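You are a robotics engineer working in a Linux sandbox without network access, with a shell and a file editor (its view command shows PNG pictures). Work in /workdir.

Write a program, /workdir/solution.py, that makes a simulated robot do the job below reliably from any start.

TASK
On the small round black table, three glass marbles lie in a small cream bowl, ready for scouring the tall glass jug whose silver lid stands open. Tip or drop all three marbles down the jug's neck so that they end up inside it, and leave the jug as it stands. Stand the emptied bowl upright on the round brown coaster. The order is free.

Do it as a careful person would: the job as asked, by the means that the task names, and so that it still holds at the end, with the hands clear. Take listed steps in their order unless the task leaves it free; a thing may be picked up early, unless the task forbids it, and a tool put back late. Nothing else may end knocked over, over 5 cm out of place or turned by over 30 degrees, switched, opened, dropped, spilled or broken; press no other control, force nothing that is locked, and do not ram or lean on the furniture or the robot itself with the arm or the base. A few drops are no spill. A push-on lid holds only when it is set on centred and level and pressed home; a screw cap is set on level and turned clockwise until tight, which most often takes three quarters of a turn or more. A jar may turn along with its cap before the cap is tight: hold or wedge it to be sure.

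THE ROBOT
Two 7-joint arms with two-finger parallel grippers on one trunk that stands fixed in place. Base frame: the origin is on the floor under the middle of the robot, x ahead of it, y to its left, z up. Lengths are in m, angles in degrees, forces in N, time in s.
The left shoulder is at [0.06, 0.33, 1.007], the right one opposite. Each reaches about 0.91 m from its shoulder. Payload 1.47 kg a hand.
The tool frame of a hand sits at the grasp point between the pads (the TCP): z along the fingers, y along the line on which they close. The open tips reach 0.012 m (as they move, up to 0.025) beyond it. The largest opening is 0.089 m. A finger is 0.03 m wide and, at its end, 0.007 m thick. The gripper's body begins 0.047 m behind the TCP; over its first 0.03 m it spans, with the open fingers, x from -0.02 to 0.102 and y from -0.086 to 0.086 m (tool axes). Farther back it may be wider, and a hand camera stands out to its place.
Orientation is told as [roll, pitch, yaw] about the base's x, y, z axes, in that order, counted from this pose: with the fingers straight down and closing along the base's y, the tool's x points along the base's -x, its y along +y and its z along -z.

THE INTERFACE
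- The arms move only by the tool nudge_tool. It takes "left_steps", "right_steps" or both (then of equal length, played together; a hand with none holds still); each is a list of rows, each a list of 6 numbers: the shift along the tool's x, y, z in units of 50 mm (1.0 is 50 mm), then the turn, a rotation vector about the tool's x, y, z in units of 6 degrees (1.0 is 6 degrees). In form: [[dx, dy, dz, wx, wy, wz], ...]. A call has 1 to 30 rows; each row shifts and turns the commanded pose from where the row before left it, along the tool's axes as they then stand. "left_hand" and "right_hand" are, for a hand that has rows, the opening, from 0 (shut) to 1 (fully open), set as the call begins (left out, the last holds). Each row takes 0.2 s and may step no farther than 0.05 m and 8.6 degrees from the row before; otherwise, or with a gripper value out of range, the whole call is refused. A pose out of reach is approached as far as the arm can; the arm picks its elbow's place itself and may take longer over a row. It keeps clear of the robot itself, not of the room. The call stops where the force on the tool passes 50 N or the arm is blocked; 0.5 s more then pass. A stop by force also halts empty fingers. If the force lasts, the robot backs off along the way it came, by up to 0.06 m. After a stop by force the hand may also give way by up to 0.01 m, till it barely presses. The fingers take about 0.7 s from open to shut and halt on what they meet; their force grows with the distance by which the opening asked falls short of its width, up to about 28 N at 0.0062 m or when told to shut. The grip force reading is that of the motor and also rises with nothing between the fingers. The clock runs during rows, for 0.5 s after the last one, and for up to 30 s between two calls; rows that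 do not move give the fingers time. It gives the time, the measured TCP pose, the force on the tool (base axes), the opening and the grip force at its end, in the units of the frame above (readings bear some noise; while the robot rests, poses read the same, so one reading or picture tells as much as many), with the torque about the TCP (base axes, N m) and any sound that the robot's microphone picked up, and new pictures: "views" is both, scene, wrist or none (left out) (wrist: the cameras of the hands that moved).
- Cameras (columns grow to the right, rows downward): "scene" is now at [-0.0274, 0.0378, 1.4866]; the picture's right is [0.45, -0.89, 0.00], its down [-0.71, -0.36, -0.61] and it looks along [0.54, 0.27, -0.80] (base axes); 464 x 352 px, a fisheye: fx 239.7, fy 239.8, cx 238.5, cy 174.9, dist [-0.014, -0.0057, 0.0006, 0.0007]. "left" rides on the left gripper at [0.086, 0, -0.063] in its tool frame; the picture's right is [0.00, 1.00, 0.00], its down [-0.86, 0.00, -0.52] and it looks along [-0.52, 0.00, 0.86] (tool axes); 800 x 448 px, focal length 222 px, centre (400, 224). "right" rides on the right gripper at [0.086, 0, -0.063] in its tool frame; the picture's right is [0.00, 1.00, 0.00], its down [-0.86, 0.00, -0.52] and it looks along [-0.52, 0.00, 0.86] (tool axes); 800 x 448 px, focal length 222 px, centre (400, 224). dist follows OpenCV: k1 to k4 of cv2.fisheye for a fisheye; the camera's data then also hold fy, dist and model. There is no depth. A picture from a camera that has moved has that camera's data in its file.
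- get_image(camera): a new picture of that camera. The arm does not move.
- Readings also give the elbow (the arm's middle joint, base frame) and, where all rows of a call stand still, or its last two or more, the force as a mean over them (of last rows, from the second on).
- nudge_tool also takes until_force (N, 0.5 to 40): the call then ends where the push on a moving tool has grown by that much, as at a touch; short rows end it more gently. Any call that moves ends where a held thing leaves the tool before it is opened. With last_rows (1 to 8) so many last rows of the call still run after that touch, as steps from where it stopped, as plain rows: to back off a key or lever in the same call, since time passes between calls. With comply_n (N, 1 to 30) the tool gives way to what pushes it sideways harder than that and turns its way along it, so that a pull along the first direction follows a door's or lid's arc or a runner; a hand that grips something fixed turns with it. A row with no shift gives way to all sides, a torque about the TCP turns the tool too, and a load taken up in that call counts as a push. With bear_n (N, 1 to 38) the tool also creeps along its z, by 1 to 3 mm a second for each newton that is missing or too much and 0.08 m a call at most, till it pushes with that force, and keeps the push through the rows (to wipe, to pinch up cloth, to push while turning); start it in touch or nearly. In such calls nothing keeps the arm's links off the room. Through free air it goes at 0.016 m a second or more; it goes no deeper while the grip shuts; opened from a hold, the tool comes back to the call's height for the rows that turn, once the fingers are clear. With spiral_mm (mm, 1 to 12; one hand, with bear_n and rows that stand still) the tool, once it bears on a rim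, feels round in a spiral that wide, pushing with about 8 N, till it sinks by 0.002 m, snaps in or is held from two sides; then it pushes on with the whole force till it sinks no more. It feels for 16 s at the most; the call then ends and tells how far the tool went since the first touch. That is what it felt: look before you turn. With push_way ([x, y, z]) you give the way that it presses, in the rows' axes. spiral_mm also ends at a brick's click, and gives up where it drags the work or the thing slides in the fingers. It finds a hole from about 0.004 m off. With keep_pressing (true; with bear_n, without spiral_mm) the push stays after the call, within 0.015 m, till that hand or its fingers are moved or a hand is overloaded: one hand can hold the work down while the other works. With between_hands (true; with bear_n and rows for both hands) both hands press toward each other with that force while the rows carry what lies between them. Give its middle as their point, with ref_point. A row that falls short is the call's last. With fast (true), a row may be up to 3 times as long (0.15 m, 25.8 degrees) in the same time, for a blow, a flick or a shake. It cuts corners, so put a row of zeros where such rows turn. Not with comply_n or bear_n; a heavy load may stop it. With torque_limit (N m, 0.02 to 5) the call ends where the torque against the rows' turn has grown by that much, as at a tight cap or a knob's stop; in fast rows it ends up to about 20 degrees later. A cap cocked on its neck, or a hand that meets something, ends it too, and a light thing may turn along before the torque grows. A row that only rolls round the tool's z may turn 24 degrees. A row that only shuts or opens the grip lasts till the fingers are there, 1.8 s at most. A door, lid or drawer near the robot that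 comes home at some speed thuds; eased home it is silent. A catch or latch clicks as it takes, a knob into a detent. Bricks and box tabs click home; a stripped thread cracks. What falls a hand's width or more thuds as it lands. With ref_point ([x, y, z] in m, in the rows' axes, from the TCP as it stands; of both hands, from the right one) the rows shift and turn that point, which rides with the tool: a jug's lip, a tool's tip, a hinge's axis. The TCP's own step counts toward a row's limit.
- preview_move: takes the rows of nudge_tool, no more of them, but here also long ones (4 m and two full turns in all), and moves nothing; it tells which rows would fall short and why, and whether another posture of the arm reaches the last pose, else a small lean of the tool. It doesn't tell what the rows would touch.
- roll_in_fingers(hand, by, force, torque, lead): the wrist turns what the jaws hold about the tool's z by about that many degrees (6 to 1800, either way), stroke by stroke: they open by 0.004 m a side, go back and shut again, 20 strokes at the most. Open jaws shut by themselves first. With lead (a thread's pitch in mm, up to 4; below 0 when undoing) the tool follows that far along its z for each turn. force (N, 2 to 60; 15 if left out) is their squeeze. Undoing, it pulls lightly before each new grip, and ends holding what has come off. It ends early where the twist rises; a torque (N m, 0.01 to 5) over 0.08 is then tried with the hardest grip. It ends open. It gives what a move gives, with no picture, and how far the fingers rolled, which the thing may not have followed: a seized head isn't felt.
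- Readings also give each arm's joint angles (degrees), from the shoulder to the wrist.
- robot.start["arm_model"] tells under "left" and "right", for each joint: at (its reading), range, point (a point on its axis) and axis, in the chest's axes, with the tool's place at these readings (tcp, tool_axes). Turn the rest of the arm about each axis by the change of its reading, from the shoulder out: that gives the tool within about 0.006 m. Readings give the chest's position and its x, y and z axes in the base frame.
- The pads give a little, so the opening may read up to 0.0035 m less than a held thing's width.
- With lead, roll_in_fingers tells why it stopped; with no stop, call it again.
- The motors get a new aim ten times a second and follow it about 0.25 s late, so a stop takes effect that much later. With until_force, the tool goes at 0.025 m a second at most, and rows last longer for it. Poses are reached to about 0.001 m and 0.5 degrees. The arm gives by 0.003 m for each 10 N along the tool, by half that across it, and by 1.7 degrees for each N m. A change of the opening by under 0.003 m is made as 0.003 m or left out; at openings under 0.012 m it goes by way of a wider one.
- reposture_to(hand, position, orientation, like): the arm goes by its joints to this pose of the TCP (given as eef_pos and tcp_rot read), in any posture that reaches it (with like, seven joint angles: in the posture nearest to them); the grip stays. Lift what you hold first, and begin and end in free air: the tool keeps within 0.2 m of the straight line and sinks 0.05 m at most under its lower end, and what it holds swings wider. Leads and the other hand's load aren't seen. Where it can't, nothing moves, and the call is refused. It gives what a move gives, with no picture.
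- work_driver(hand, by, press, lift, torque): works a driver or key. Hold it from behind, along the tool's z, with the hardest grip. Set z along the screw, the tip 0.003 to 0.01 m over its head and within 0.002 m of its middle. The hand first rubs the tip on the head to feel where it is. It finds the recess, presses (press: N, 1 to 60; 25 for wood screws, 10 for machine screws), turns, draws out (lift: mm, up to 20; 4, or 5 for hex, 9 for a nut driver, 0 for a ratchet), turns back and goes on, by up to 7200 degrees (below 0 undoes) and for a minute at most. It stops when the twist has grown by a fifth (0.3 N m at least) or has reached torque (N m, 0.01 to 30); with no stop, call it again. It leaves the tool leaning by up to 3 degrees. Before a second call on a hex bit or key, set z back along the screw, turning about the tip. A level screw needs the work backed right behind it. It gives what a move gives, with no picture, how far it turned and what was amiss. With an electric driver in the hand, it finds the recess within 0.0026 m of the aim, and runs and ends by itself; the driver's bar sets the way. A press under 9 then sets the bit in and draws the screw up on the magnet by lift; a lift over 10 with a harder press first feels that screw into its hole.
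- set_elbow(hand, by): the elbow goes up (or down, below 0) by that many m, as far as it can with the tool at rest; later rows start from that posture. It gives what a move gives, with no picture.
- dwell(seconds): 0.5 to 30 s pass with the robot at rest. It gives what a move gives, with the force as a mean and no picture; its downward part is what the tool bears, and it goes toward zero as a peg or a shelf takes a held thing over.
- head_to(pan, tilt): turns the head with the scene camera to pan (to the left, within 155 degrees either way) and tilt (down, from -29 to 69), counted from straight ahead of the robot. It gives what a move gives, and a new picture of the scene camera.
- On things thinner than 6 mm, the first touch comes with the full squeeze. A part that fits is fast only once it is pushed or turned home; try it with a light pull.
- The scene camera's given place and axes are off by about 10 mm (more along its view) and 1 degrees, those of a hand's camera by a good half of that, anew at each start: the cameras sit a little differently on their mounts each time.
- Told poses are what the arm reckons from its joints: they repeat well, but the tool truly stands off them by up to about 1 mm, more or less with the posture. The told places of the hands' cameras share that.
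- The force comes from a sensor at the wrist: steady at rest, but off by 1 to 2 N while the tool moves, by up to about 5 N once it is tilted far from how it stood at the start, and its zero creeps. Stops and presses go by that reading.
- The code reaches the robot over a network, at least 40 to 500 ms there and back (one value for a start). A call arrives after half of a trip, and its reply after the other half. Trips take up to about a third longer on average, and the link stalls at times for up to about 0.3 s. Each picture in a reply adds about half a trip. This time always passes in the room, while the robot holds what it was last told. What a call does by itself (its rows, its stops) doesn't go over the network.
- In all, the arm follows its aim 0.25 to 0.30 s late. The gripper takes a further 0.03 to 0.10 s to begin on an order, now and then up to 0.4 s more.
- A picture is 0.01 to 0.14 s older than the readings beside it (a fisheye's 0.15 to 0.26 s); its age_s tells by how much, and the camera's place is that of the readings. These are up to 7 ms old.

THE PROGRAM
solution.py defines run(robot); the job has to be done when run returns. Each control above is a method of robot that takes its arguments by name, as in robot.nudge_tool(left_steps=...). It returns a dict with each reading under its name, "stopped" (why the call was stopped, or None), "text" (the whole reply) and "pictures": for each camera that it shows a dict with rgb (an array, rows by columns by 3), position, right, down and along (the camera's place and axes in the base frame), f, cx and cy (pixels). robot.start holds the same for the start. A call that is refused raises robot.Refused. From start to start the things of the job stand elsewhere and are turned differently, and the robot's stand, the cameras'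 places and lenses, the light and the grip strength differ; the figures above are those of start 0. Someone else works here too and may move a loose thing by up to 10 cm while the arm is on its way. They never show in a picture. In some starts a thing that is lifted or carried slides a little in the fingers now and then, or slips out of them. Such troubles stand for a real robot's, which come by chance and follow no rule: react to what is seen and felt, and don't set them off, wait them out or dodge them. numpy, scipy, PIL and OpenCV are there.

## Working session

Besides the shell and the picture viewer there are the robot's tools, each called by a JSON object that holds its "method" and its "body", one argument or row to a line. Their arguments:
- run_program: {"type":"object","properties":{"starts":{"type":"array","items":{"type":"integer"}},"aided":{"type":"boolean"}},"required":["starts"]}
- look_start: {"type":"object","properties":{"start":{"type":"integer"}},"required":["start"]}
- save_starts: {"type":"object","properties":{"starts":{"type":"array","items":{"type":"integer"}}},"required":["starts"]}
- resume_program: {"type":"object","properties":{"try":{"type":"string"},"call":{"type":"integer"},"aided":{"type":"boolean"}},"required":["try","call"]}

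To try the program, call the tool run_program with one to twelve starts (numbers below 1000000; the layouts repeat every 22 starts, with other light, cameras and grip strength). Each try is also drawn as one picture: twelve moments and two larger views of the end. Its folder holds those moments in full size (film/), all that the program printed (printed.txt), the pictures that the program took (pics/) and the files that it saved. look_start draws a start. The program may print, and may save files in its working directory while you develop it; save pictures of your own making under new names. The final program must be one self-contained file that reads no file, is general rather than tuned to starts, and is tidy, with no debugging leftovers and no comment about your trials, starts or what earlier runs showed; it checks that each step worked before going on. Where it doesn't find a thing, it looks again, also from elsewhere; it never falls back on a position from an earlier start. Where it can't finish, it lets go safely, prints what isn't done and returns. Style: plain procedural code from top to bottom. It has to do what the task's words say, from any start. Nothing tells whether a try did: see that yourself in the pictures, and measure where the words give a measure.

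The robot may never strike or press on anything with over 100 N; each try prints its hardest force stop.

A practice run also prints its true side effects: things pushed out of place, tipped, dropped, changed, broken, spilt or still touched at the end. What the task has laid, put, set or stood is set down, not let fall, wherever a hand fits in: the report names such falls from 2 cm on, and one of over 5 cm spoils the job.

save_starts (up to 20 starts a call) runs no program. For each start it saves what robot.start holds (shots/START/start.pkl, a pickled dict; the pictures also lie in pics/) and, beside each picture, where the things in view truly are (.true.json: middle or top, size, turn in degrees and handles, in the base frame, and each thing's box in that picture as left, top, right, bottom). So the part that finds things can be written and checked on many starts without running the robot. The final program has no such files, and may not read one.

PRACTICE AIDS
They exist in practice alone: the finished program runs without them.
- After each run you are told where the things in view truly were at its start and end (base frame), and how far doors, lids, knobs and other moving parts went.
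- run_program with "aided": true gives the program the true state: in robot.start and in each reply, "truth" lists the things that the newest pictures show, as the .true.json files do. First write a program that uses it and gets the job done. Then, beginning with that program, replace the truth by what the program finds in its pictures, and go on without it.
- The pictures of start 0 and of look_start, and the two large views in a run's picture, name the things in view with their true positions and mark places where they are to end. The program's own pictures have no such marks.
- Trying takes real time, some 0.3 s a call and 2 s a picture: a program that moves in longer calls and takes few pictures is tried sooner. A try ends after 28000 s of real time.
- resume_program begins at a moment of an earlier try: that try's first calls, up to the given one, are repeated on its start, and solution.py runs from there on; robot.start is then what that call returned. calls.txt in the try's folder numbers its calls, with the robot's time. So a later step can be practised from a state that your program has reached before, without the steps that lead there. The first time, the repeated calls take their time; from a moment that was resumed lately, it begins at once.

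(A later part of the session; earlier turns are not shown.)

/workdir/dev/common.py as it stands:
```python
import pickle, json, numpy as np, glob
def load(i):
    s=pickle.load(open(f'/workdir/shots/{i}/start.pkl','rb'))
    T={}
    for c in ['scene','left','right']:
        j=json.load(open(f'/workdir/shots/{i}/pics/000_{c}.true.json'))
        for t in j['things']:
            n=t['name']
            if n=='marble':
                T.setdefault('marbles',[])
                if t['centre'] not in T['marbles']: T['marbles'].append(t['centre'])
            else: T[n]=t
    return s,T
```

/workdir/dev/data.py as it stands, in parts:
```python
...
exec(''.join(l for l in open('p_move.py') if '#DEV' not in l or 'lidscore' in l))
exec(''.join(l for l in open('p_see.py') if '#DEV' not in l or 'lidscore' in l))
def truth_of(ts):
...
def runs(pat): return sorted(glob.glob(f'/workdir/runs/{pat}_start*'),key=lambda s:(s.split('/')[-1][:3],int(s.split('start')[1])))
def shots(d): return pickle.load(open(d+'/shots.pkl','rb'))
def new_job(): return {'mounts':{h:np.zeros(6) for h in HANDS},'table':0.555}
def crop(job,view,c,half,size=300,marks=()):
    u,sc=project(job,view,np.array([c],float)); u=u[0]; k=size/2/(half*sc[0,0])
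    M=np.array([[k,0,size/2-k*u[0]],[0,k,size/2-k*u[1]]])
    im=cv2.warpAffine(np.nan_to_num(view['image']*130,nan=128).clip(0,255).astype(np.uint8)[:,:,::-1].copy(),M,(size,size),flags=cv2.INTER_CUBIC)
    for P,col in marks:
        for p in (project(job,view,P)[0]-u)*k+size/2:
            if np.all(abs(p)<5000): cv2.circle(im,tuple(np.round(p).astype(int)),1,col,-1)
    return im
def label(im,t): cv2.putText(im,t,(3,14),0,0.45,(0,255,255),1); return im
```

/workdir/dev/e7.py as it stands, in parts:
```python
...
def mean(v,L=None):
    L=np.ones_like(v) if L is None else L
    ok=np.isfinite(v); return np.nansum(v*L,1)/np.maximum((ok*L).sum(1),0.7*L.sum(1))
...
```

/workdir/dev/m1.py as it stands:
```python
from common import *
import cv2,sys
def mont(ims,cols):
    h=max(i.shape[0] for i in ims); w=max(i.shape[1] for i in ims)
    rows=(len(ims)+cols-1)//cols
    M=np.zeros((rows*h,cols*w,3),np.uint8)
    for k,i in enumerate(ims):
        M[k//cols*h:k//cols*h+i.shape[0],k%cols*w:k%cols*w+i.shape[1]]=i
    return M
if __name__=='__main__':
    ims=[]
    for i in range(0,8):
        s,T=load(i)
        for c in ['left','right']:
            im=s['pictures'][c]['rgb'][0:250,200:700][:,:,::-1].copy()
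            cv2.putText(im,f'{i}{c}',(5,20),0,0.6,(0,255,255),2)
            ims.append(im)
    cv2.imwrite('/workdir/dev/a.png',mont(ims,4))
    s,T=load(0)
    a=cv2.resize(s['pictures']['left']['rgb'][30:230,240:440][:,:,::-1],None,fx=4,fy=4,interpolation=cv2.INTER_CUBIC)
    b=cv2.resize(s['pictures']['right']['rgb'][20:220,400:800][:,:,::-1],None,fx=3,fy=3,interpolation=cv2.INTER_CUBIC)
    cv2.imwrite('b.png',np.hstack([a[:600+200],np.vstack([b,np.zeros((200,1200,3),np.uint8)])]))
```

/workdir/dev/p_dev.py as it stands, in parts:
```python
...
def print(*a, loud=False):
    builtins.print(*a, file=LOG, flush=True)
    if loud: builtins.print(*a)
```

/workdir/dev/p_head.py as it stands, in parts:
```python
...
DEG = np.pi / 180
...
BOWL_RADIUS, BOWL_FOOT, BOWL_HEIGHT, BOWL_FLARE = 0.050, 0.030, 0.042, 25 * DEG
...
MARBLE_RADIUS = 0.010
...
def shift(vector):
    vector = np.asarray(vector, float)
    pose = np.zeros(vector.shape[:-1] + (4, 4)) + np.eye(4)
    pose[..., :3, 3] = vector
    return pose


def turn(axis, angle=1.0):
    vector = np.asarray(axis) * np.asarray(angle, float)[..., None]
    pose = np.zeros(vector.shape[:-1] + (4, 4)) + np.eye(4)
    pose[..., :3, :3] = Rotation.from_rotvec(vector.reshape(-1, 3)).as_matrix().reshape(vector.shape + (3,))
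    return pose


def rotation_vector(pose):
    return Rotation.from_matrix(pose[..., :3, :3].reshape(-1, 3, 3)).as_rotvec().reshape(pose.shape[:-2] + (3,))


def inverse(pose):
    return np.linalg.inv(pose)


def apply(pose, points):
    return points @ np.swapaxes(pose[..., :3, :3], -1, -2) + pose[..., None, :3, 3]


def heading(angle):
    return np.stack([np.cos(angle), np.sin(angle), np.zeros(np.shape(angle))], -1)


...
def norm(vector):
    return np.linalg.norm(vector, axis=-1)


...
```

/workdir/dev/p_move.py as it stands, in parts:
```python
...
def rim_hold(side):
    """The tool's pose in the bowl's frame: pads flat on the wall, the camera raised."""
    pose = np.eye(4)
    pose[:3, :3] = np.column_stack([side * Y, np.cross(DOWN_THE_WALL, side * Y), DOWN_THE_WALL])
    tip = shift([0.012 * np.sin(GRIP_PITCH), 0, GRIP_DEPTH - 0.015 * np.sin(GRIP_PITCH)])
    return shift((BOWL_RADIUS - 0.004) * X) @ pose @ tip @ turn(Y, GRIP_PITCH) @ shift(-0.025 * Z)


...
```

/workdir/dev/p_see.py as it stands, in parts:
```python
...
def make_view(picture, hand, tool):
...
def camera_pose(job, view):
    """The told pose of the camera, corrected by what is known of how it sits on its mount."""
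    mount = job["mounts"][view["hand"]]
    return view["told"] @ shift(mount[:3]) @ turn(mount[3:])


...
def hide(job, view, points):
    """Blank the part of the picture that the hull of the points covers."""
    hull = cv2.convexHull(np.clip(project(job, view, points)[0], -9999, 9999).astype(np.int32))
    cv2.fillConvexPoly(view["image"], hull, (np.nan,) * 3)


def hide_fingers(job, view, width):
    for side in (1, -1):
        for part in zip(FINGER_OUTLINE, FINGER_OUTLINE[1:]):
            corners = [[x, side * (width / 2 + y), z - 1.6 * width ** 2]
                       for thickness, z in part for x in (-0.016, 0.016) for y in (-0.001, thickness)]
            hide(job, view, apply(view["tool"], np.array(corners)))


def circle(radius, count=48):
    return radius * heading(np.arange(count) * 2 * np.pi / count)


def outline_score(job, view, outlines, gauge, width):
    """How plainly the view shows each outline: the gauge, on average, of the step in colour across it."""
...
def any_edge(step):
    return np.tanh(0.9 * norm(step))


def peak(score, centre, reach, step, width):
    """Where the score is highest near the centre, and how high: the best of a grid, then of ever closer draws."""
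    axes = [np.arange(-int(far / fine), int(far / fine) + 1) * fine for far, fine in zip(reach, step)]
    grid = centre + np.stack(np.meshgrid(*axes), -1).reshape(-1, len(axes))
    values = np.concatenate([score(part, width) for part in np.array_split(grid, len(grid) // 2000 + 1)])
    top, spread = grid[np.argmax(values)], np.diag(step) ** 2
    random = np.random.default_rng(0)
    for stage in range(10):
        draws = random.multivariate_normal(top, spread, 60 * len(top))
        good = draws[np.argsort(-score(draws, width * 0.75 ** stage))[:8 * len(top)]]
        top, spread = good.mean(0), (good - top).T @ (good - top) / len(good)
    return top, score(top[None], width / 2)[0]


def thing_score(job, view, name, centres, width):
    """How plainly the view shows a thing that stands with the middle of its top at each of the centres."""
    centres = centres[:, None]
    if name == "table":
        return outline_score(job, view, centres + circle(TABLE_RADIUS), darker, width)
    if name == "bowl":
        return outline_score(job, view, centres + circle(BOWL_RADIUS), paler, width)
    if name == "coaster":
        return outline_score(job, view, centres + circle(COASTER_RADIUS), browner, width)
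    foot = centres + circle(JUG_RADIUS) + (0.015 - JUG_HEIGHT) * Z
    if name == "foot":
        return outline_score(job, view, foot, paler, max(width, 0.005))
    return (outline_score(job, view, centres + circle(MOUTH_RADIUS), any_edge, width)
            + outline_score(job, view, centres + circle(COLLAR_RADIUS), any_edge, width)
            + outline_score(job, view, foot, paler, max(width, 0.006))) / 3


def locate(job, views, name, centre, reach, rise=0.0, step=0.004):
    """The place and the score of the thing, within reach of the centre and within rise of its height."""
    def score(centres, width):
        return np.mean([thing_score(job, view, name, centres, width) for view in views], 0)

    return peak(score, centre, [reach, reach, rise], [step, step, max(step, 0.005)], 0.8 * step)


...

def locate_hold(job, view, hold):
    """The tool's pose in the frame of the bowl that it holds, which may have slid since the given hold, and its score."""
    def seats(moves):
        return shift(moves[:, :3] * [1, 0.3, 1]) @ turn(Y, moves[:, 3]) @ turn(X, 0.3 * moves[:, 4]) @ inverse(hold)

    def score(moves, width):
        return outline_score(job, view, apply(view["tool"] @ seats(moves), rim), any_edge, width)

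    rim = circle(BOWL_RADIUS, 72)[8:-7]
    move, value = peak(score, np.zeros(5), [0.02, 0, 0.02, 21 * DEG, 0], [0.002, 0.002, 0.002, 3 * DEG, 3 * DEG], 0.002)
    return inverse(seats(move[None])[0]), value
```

View /workdir/dev/a.png

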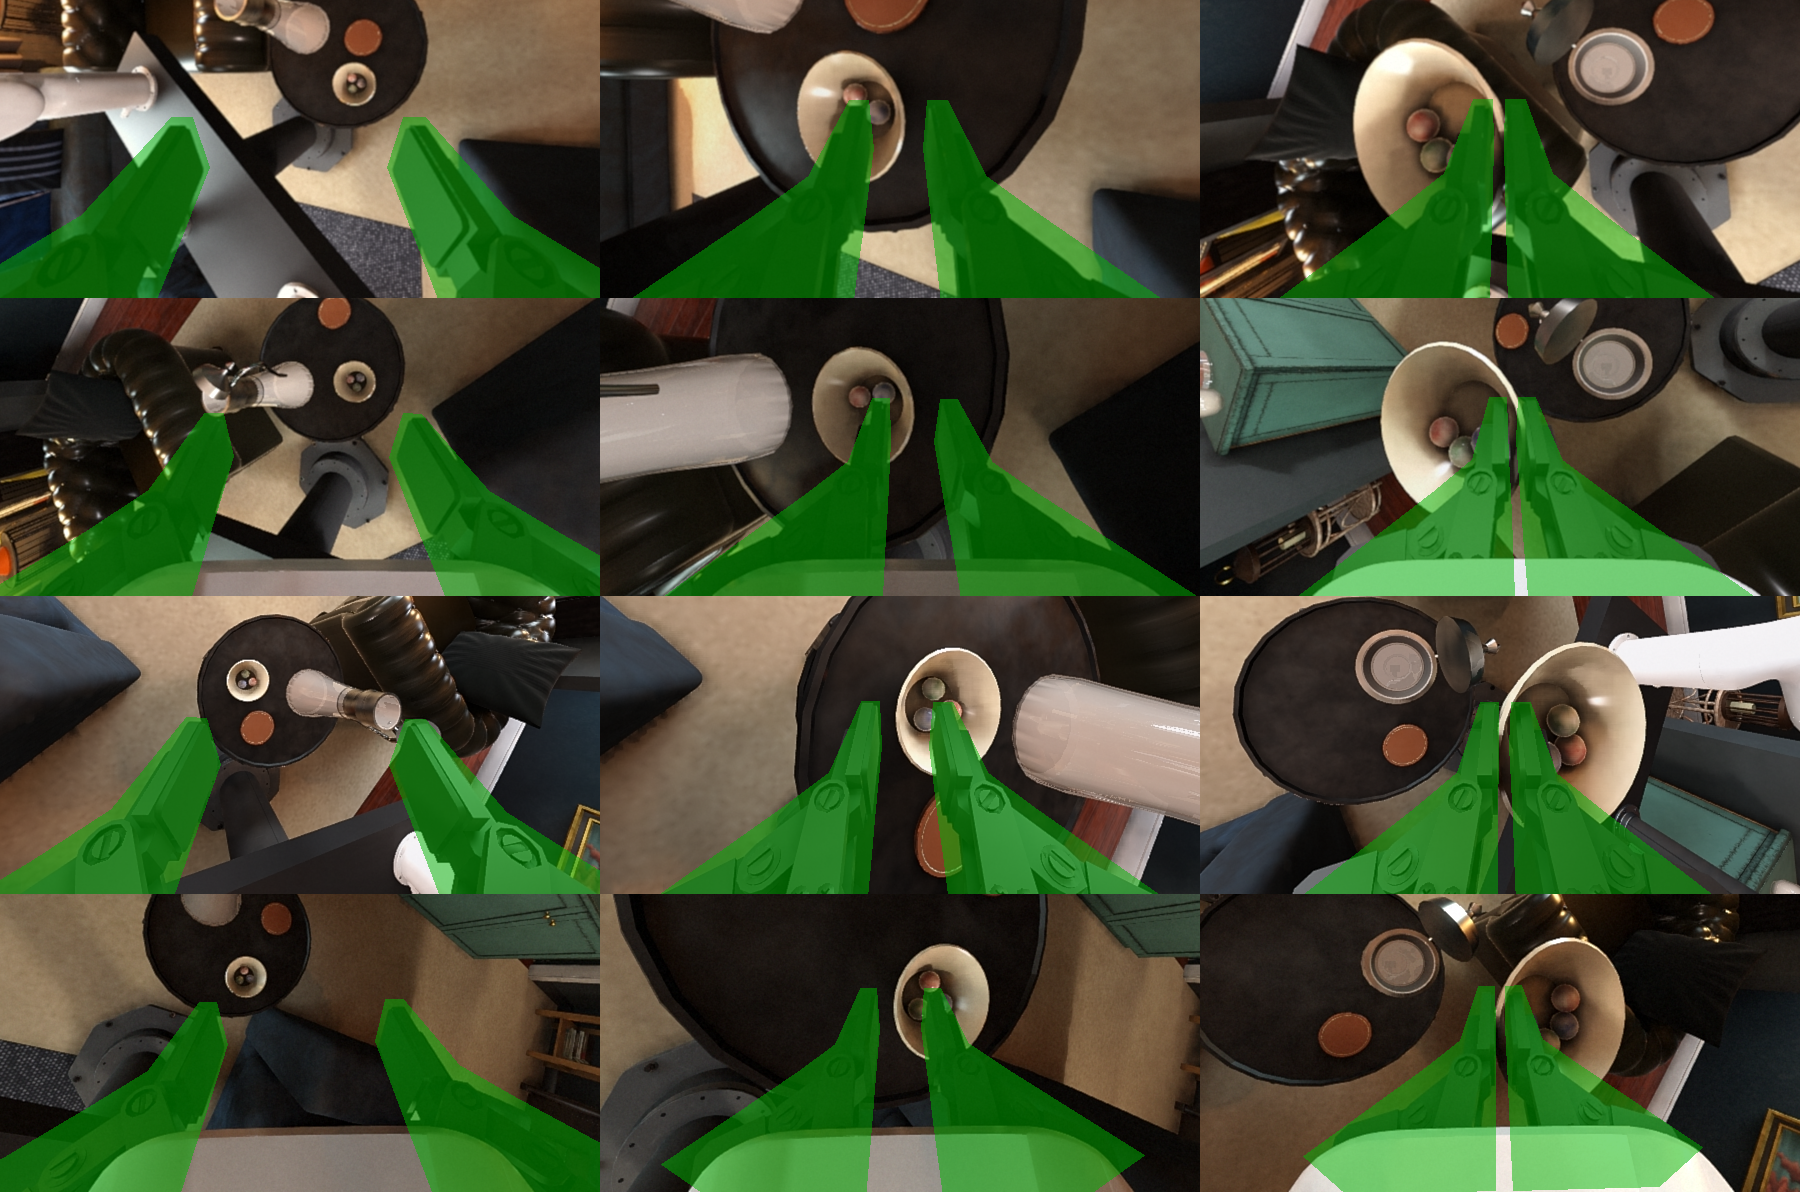

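```bash
cd /workdir/dev && cat > e9.py <<'EOF'
from data import *
M=pickle.load(open('mounts.pkl','rb')); M.update(pickle.load(open('mounts2.pkl','rb'))); C=[]
for d in runs('007')+runs('006')[::2]:
    SH=shots(d); hand=SH[0]['hand']; job=new_job(); job['mounts'][hand]=M[d]
    s=[s for s in SH if s['tag']=='lifted'][0]; T=truth_of(s['truth'])
    side=1 if (inverse(s['tool'])@np.r_[T['bowlc'],1])[1]*inverse(rim_hold(1))[1,3]>0 else -1
    for s in SH:
        if s['tag'] not in ('lifted','above','overjug','tilt45','tilt85','highcoaster','overcoaster'): continue
        view=make_view(s['pic'],hand,s['tool']); hide_fingers(job,view,s['width']); view['image']=view['image'][:400,200:600].copy(); view['centre']=view['centre']-[200,0]
        C.append((d[-2:]+s['tag'],job,view,rim_hold(side),truth_of(s['truth'])))
def evaluate(name,fn,show=False):
    E=[];t=time.time();bad=[];ims=[]
    for tag,job,view,hold,T in C:
        h,v=fn(job,view,hold); B=view['tool']@inverse(h)
        e=view['tool'][:3,:3].T@(apply(B,np.array([[0,0,-0.0185]]))[0]-T['bowlc']); dt=np.arccos(B[2,2])/DEG-T['tilt']
        E.append([*e*1000,dt,v,*(inverse(hold)@h)[:3,3]*1000,*rotation_vector(inverse(h)@hold)/DEG])
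        if norm(e)>0.005 or abs(dt)>4:
            bad.append('%s:%.0f/%.0f/%.2f'%(tag,norm(e)*1000,dt,v)); ims.append(label(crop(job,view,B[:3,3],0.085,330,[(apply(B,circle(.05,72)),(0,255,0))]),tag))
    E=np.array(E); print(name,'err',np.percentile(norm(E[:,:3]),[50,80,95,100]).round(1),'tilt',np.percentile(abs(E[:,3]),[50,95,100]).round(1),'bias',np.median(E[:,:4],0).round(1),'score',np.percentile(E[:,4],[0,5,50]).round(2),'%.2fs'%((time.time()-t)/len(C)),*bad[:8],flush=True)
    if show and ims: cv2.imwrite('a.png',mont(ims[:18],6))
    return E
def peak2(score, centre, reach, step, width, pop=60, stages=10, starts=1, decay=0.75):
    axes = [np.arange(-int(far / fine), int(far / fine) + 1) * fine for far, fine in zip(reach, step)]
    grid = centre + np.stack(np.meshgrid(*axes), -1).reshape(-1, len(axes))
    values = np.concatenate([score(part, width) for part in np.array_split(grid, len(grid) // 2000 + 1)])
    random = np.random.default_rng(0); res=[]
    for k in range(starts):
        top, spread = grid[np.argmax(values)], np.diag(step) ** 2
        values[np.max(abs(grid-top)/step,1)<2.5]=-9
        for stage in range(stages):
            draws = random.multivariate_normal(top, spread, pop * len(top))
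            good = draws[np.argsort(-score(draws, width * decay ** stage))[:pop * len(top)//8]]
            top, spread = good.mean(0), (good - top).T @ (good - top) / len(good)
        res.append((score(top[None], 0)[0],k,top))
    return max(res)[2],max(res)[0]
def variant(k=0.9,wi=0,py=0,pt=0,R=0.05,ri=0.042,pm=0,**kw):
    g=lambda s: np.tanh(k*norm(s))
    def fn(job,view,hold):
        def seats(m): return shift(m[:, :3]) @ turn(Y, m[:, 3]) @ turn(X, m[:, 4]) @ inverse(hold)
        def score(m,w):
            P=view["tool"] @ seats(m)
            s=outline_score(job, view, apply(P, rim), g, w)
            if wi: s=s-wi*outline_score(job, view, apply(P, inner), g, w)
            return s-py*(m[:,1]/0.002)**2-pt*(m[:,4]/(2*DEG))**2-pm*np.sqrt((m[:,0]/0.01)**2+(m[:,2]/0.01)**2+(m[:,3]/(10*DEG))**2)
        rim=circle(R,72)[8:-7]; inner=circle(ri,72)[16:-15]
        m,v=peak2(score,np.zeros(5),[0.02,0,0.02,21*DEG,0],[0.002,0.001,0.002,3*DEG,1*DEG],0.002,**kw)
        return inverse(seats(m[None])[0]),v
    return fn
if __name__=='__main__':
    print(len(C))
    E=evaluate('base',variant())
    print(np.percentile(E[:,5:],[0,5,50,95,100],axis=0).round(1))
    evaluate('k3',variant(k=3))
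    evaluate('k3 wi',variant(k=3,wi=0.7))
    evaluate('k3 wi pr',variant(k=3,wi=0.7,py=0.02,pt=0.02))
    evaluate('k2 wi pr big',variant(k=2,wi=0.7,py=0.02,pt=0.02,pop=120,stages=16,decay=0.85),True)
EOF
python3 e9.py
```

```text
90
base err [ 2.3  4.   7.5 24.1] tilt [ 0.5  2.2 11.4] bias [-0.6 -0.1  0.5 -0. ] score [0.34 0.41 0.66] 0.08s 25overcoaster:15/-1/0.36 33tilt45:6/-0/0.60 33overcoaster:8/-1/0.52 34tilt85:5/1/0.61 34highcoaster:7/2/0.75 43tilt85:9/7/0.38 46highcoaster:6/-1/0.70 21tilt85:15/6/0.38
[[ -6.   -4.4 -16.4  -2.8 -13.2  -0.3]
 [ -0.1  -2.7 -12.4  -1.4  -2.4  -0.1]
 [  3.7  -0.   -4.7   0.1   0.7   0. ]
 [  9.4   1.6   2.4   1.5  13.4   0. ]
 [ 16.3   4.1  14.3   2.6  21.8   0.2]]
k3 err [ 2.6  4.4  7.4 22.4] tilt [ 0.7  2.5 11.8] bias [-0.8 -0.1  0.3  0.2] score [0.65 0.75 0.94] 0.09s 25tilt45:6/0/0.89 31highcoaster:5/2/0.96 33tilt85:6/-2/0.72 33overcoaster:7/-0/0.86 34lifted:6/2/1.00 34highcoaster:8/2/0.97 36overjug:8/1/0.96 43tilt85:10/8/0.74
k3 wi err [ 3.5  5.4  7.6 11.6] tilt [1.1 5.  7.3] bias [-1.3 -0.2  1.   0.4] score [0.58 0.67 0.84] 0.14s 25lifted:5/5/0.65 25overjug:6/2/0.83 29tilt45:5/1/0.87 31highcoaster:12/5/0.83 31overcoaster:6/2/0.86 33lifted:5/1/0.72 33tilt45:6/-0/0.80 33tilt85:6/-1/0.64
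k3 wi pr err [2.7 3.9 5.5 6.8] tilt [1.1 3.  7.6] bias [-1.3 -0.4  0.7  0.3] score [0.57 0.65 0.83] 0.14s 31tilt85:6/2/0.75 31overcoaster:5/2/0.86 33tilt85:6/-0/0.66 33highcoaster:5/1/0.83 34highcoaster:5/1/0.80 36tilt85:6/2/0.88 43highcoaster:4/5/0.69 46overcoaster:6/-2/0.88
k2 wi pr big err [2.7 3.9 5.  6.8] tilt [1.2 2.3 7.6] bias [-1.3 -0.5  0.8  0.3] score [0.46 0.55 0.81] 0.22s 31overcoaster:5/1/0.81 34highcoaster:6/1/0.81 36tilt85:6/2/0.86 43highcoaster:4/5/0.58 46overcoaster:5/-2/0.84 23above:4/6/0.52 23overcoaster:7/8/0.46
```

```bash
cd /workdir/dev && cat > e10.py <<'EOF'
from e9 import *
evaluate('k1 pr',variant(k=1,py=0.02,pt=0.02,pop=100,stages=14,decay=0.85))
evaluate('k1.5 wi.4 pr',variant(k=1.5,wi=0.4,py=0.02,pt=0.02,pop=100,stages=14,decay=0.85))
evaluate('k1.5 wi.4 pr R495',variant(k=1.5,wi=0.4,R=0.0495,py=0.02,pt=0.02,pop=100,stages=14,decay=0.85))
evaluate('k1.5 pr pm',variant(k=1.5,py=0.02,pt=0.02,pm=0.03,pop=100,stages=14,decay=0.85))
evaluate('k1.5 wi.4 pr pm s2',variant(k=1.5,wi=0.4,py=0.04,pt=0.04,pm=0.03,pop=100,stages=14,decay=0.85,starts=3),True)
EOF
python3 e10.py
```

```text
k1 pr err [ 2.4  3.9  5.9 22.1] tilt [ 0.8  2.1 11.8] bias [-1.  -0.6  0.9 -0. ] score [0.35 0.43 0.69] 0.12s 25overcoaster:12/0/0.35 34highcoaster:6/1/0.76 36tilt85:6/2/0.76 43tilt85:8/7/0.40 21tilt85:12/7/0.39 23tilt85:22/12/0.39
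k1.5 wi.4 pr err [2.6 3.8 5.5 8.7] tilt [0.9 2.2 7.3] bias [-1.2 -0.7  1.  -0.1] score [0.45 0.51 0.79] 0.19s 33tilt85:5/-1/0.53 34highcoaster:6/1/0.82 36tilt85:6/2/0.83 43tilt85:8/6/0.47 21tilt85:9/7/0.45 23above:6/2/0.63
k1.5 wi.4 pr R495 err [2.2 3.2 4.5 9.5] tilt [1.  2.3 7.1] bias [-0.5 -0.4  0.5  0.3] score [0.45 0.57 0.79] 0.19s 34highcoaster:5/1/0.83 36tilt85:6/2/0.83 43tilt85:9/6/0.47 21tilt85:10/7/0.45 23above:5/2/0.63
k1.5 pr pm err [ 1.9  2.9  4.4 12.1] tilt [0.7 2.1 7. ] bias [-0.5 -0.1  0.1  0. ] score [0.45 0.54 0.78] 0.13s 36tilt85:6/2/0.83 43tilt85:8/7/0.52 21tilt85:12/6/0.48 23tilt85:9/4/0.52
k1.5 wi.4 pr pm s2 err [1.9 3.  3.9 7.6] tilt [0.7 1.9 5.9] bias [-0.5 -0.4  0.6  0.1] score [0.43 0.52 0.75] 0.38s 43tilt85:8/6/0.46
```

View /workdir/dev/a.png

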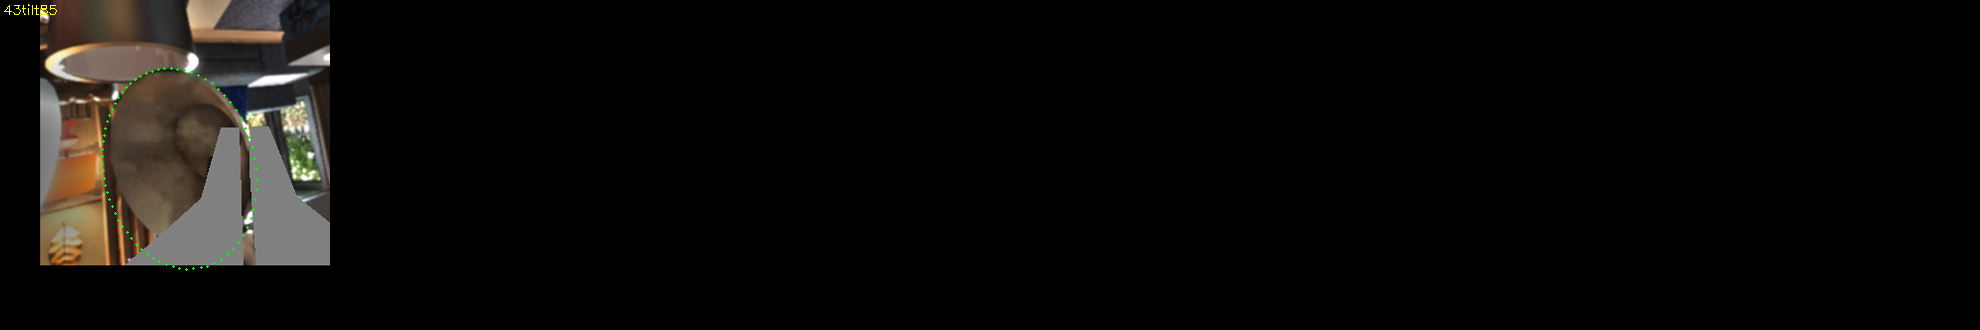

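```bash
cd /workdir/dev && python3 - <<'EOF'
s=open('p_see.py').read()
a=s.index('def peak'); b=s.index('def thing_score')
s=s[:a]+'''def peak(score, centre, reach, step, width):
    """Where the score is highest near the centre, and how high: the best of a grid, sharpened by ever closer draws."""
    axes = [np.arange(-int(far / fine), int(far / fine) + 1) * fine for far, fine in zip(reach, step)]
    grid = centre + np.stack(np.meshgrid(*axes), -1).reshape(-1, len(axes))
    values = np.concatenate([score(part, width) for part in np.array_split(grid, len(grid) // 2000 + 1)])
    random, tops = np.random.default_rng(0), []
    while len(tops) < 3 and len(grid):
        top, spread = grid[np.argmax(values)], np.diag(step) ** 2
        others = np.max(abs(grid - top) / step, 1) > 2.5
        grid, values = grid[others], values[others]
        for stage in range(12):
            draws = random.multivariate_normal(top, spread, 3 ** len(top) + 100)
            good = draws[np.argsort(-score(draws, width * 0.8 ** stage))[:len(draws) // 8]]
            top, spread = good.mean(0), (good - top).T @ (good - top) / len(good)
        tops.append(top)
    values = score(np.array(tops), width / 3)
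    return tops[np.argmax(values)], values.max()


'''+s[b:]
s=s.replace("[step, step, max(step, 0.005)]","[step, step, np.clip(rise, 1e-5, 0.005)]").replace("rise=0.0, step=0.004):","rise=0.0):").replace("[step, step, np.clip(rise, 1e-5, 0.005)], 0.8 * step)","[0.004, 0.004, np.clip(rise, 1e-5, 0.005)], 0.003)")
s=s.replace("np.tanh(0.9 * norm(step))","np.tanh(1.2 * norm(step))")
a=s.index('def locate_hold')
s=s[:a]+'''def slid(hold, slides):
    """The hold after slides of the bowl in the fingers: shifts along the tool's axes, turns about its y and x."""
    return hold @ inverse(shift(slides[..., :3]) @ turn(Y, slides[..., 3]) @ turn(X, slides[..., 4]))


def locate_slide(job, view, hold, last):
    """How the bowl has slid from the hold, and the score. Its wall stays flat between the pads."""
    def score(slides, width):
        bowls = view["tool"] @ inverse(slid(hold, slides))
        edge = outline_score(job, view, apply(bowls, circle(BOWL_RADIUS, 72)[8:-7]), any_edge, width)
        wall = outline_score(job, view, apply(bowls, circle(0.84 * BOWL_RADIUS, 72)[16:-15]), any_edge, width)
        return edge - 0.4 * wall - norm(slides * [0, 100, 0, 0, 6]) ** 2 - norm((slides - last) * [3, 0, 3, 0.17, 0])

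    return peak(score, last, [0.02, 0, 0.02, 22 * DEG, 0], [0.002, 0.001, 0.002, 3 * DEG, 1 * DEG], 0.002)


def marble_score(job, view, bowl):
    """How plainly the view shows a marble in the bowl."""
    across = np.arange(-0.022, 0.023, 0.001)
    spots = np.array([[x, y, -0.025] for x in across for y in across if np.hypot(x, y) < 0.022])
    centres = apply(bowl, spots)
    sight = centres.mean(0) - camera_pose(job, view)[:3, 3]
    outline = circle(MARBLE_RADIUS, 32) @ np.linalg.svd(sight[None])[2][::-1]
    return outline_score(job, view, centres[:, None] + outline, any_edge, 0.001).max()
'''
open('p_see.py','w').write(s)
EOF
cat > e11.py <<'EOF'
from data import *
M=pickle.load(open('mounts.pkl','rb')); M.update(pickle.load(open('mounts2.pkl','rb'))); R={}; rng=np.random.default_rng(1)
for d in runs('007')+runs('006')+runs('005')[::2]:
    SH=shots(d); hand=SH[0]['hand']; job=new_job(); job['mounts'][hand]=M[d]; T={}
    s=[s for s in SH if s['tag']=='lifted'][0]; T=truth_of(s['truth'])
    side=1 if (inverse(s['tool'])@np.r_[T['bowlc'],1])[1]*inverse(rim_hold(1))[1,3]>0 else -1; hold=rim_hold(side); last=np.zeros(5)
    for s in SH:
        T.update(truth_of(s['truth'])); tag=s['tag']
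        if tag=='survey': continue
        view=make_view(s['pic'],hand,s['tool']); hide_fingers(job,view,s['width'])
        if tag in ('lifted','top','above','overjug','tilt45','tilt85','back','highcoaster','overcoaster'):
            last,v=locate_slide(job,view,hold,last); B=s['tool']@inverse(slid(hold,last))
            R.setdefault(('hold',tag),[]).append([v,norm(apply(B,np.array([[0,0,-0.0185]]))[0]-T['bowlc'])*1000,marble_score(job,view,B)])
            hide(job,view,apply(B,np.r_[circle(BOWL_RADIUS+0.002),circle(BOWL_FOOT)-0.04*Z]))
        for n in {'high':['mouth','bowl'],'pre':['bowl'],'above':['mouth'],'overjug':['mouth'],'tilt45':['mouth'],'highcoaster':['coaster'],'overcoaster':['coaster'],'off':['bowl'],'end':['bowl']}.get(tag,[]):
            p,v=locate(job,[view],n,T[n],0.012); pw,vw=locate(job,[view],n,T[n],0.11)
            f=max(locate(job,[view],n,T[n]+r*heading(rng.uniform(0,7)),0.008)[1] for r in (0.035,0.06,0.09))
            R.setdefault((n,tag),[]).append([v,norm((p-T[n])[:2])*1000,f,norm(pw-p)>0.004,vw*(norm(pw-p)>0.004)])
for k,v in sorted(R.items()):
    v=np.array(v); print(k,len(v),'score',np.percentile(v[:,0],[0,10,50]).round(2),'err',np.percentile(v[:,1],[50,90,100]).round(1),'marble/false',np.percentile(v[:,2],[0,50,90,100]).round(2),*(['wide wrong',v[:,3].sum(),v[:,4].max().round(2)] if v.shape[1]>3 else []))
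EOF
time python3 e11.py
```

```text
('bowl', 'end') 28 score [0.8  0.91 0.95] err [1.1 2.1 2.4] marble/false [0.06 0.1  0.96 0.98] wide wrong 0.0 0.0
('bowl', 'high') 28 score [0.85 0.9  0.95] err [1.  2.  2.5] marble/false [0.1  0.12 0.4  0.98] wide wrong 0.0 0.0
('bowl', 'off') 28 score [0.68 0.78 0.91] err [0.9 1.4 1.6] marble/false [0.04 0.1  0.91 0.94] wide wrong 0.0 0.0
('bowl', 'pre') 28 score [0.87 0.88 0.94] err [0.6 1.4 2.9] marble/false [0.08 0.14 0.92 0.97] wide wrong 0.0 0.0
('coaster', 'highcoaster') 10 score [0.74 0.76 0.8 ] err [0.9 1.5 1.7] marble/false [0.74 0.8  0.88 0.9 ] wide wrong 0.0 0.0
('coaster', 'overcoaster') 28 score [0.42 0.49 0.6 ] err [0.8 1.6 1.9] marble/false [0.05 0.58 0.67 0.74] wide wrong 0.0 0.0
('hold', 'above') 18 score [0.45 0.58 0.84] err [1.9 3.4 4. ] marble/false [0.46 0.54 0.68 0.74]
('hold', 'back') 18 score [0.45 0.57 0.84] err [1.6 3.4 4.1] marble/false [0.19 0.25 0.31 0.34]
('hold', 'highcoaster') 10 score [0.59 0.66 0.78] err [2.5 3.5 3.7] marble/false [0.2  0.3  0.33 0.35]
('hold', 'lifted') 28 score [0.48 0.62 0.75] err [1.3 2.6 3.3] marble/false [0.49 0.62 0.72 0.81]
('hold', 'overcoaster') 28 score [0.43 0.57 0.7 ] err [2.  4.1 4.5] marble/false [0.21 0.27 0.33 0.36]
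('hold', 'overjug') 10 score [0.66 0.75 0.83] err [2.2 3.  3.1] marble/false [0.51 0.56 0.6  0.6 ]
('hold', 'tilt45') 28 score [0.56 0.6  0.7 ] err [2.  3.5 4.7] marble/false [0.43 0.56 0.72 0.8 ]
('hold', 'tilt85') 28 score [0.42 0.46 0.64] err [2.3 4.  7.5] marble/false [0.14 0.27 0.37 0.45]
('hold', 'top') 18 score [0.55 0.61 0.73] err [1.6 2.3 2.6] marble/false [0.42 0.57 0.68 0.77]
('mouth', 'above') 18 score [0.36 0.57 0.61] err [1.  1.7 3.7] marble/false [0.36 0.6  0.71 0.78] wide wrong 0.0 0.0
('mouth', 'high') 28 score [0.49 0.54 0.66] err [1.1 2.5 3.4] marble/false [0.23 0.65 0.75 0.8 ] wide wrong 0.0 0.0
('mouth', 'overjug') 10 score [0.27 0.28 0.44] err [ 1.7  3.4 13.1] marble/false [0.26 0.36 0.53 0.54] wide wrong 1.0 0.28
('mouth', 'tilt45') 28 score [0.55 0.59 0.63] err [0.8 2.1 2.7] marble/false [0.21 0.6  0.68 0.71] wide wrong 0.0 0.0
real	2m5.263s
user	2m1.975s
sys	0m0.430s
```

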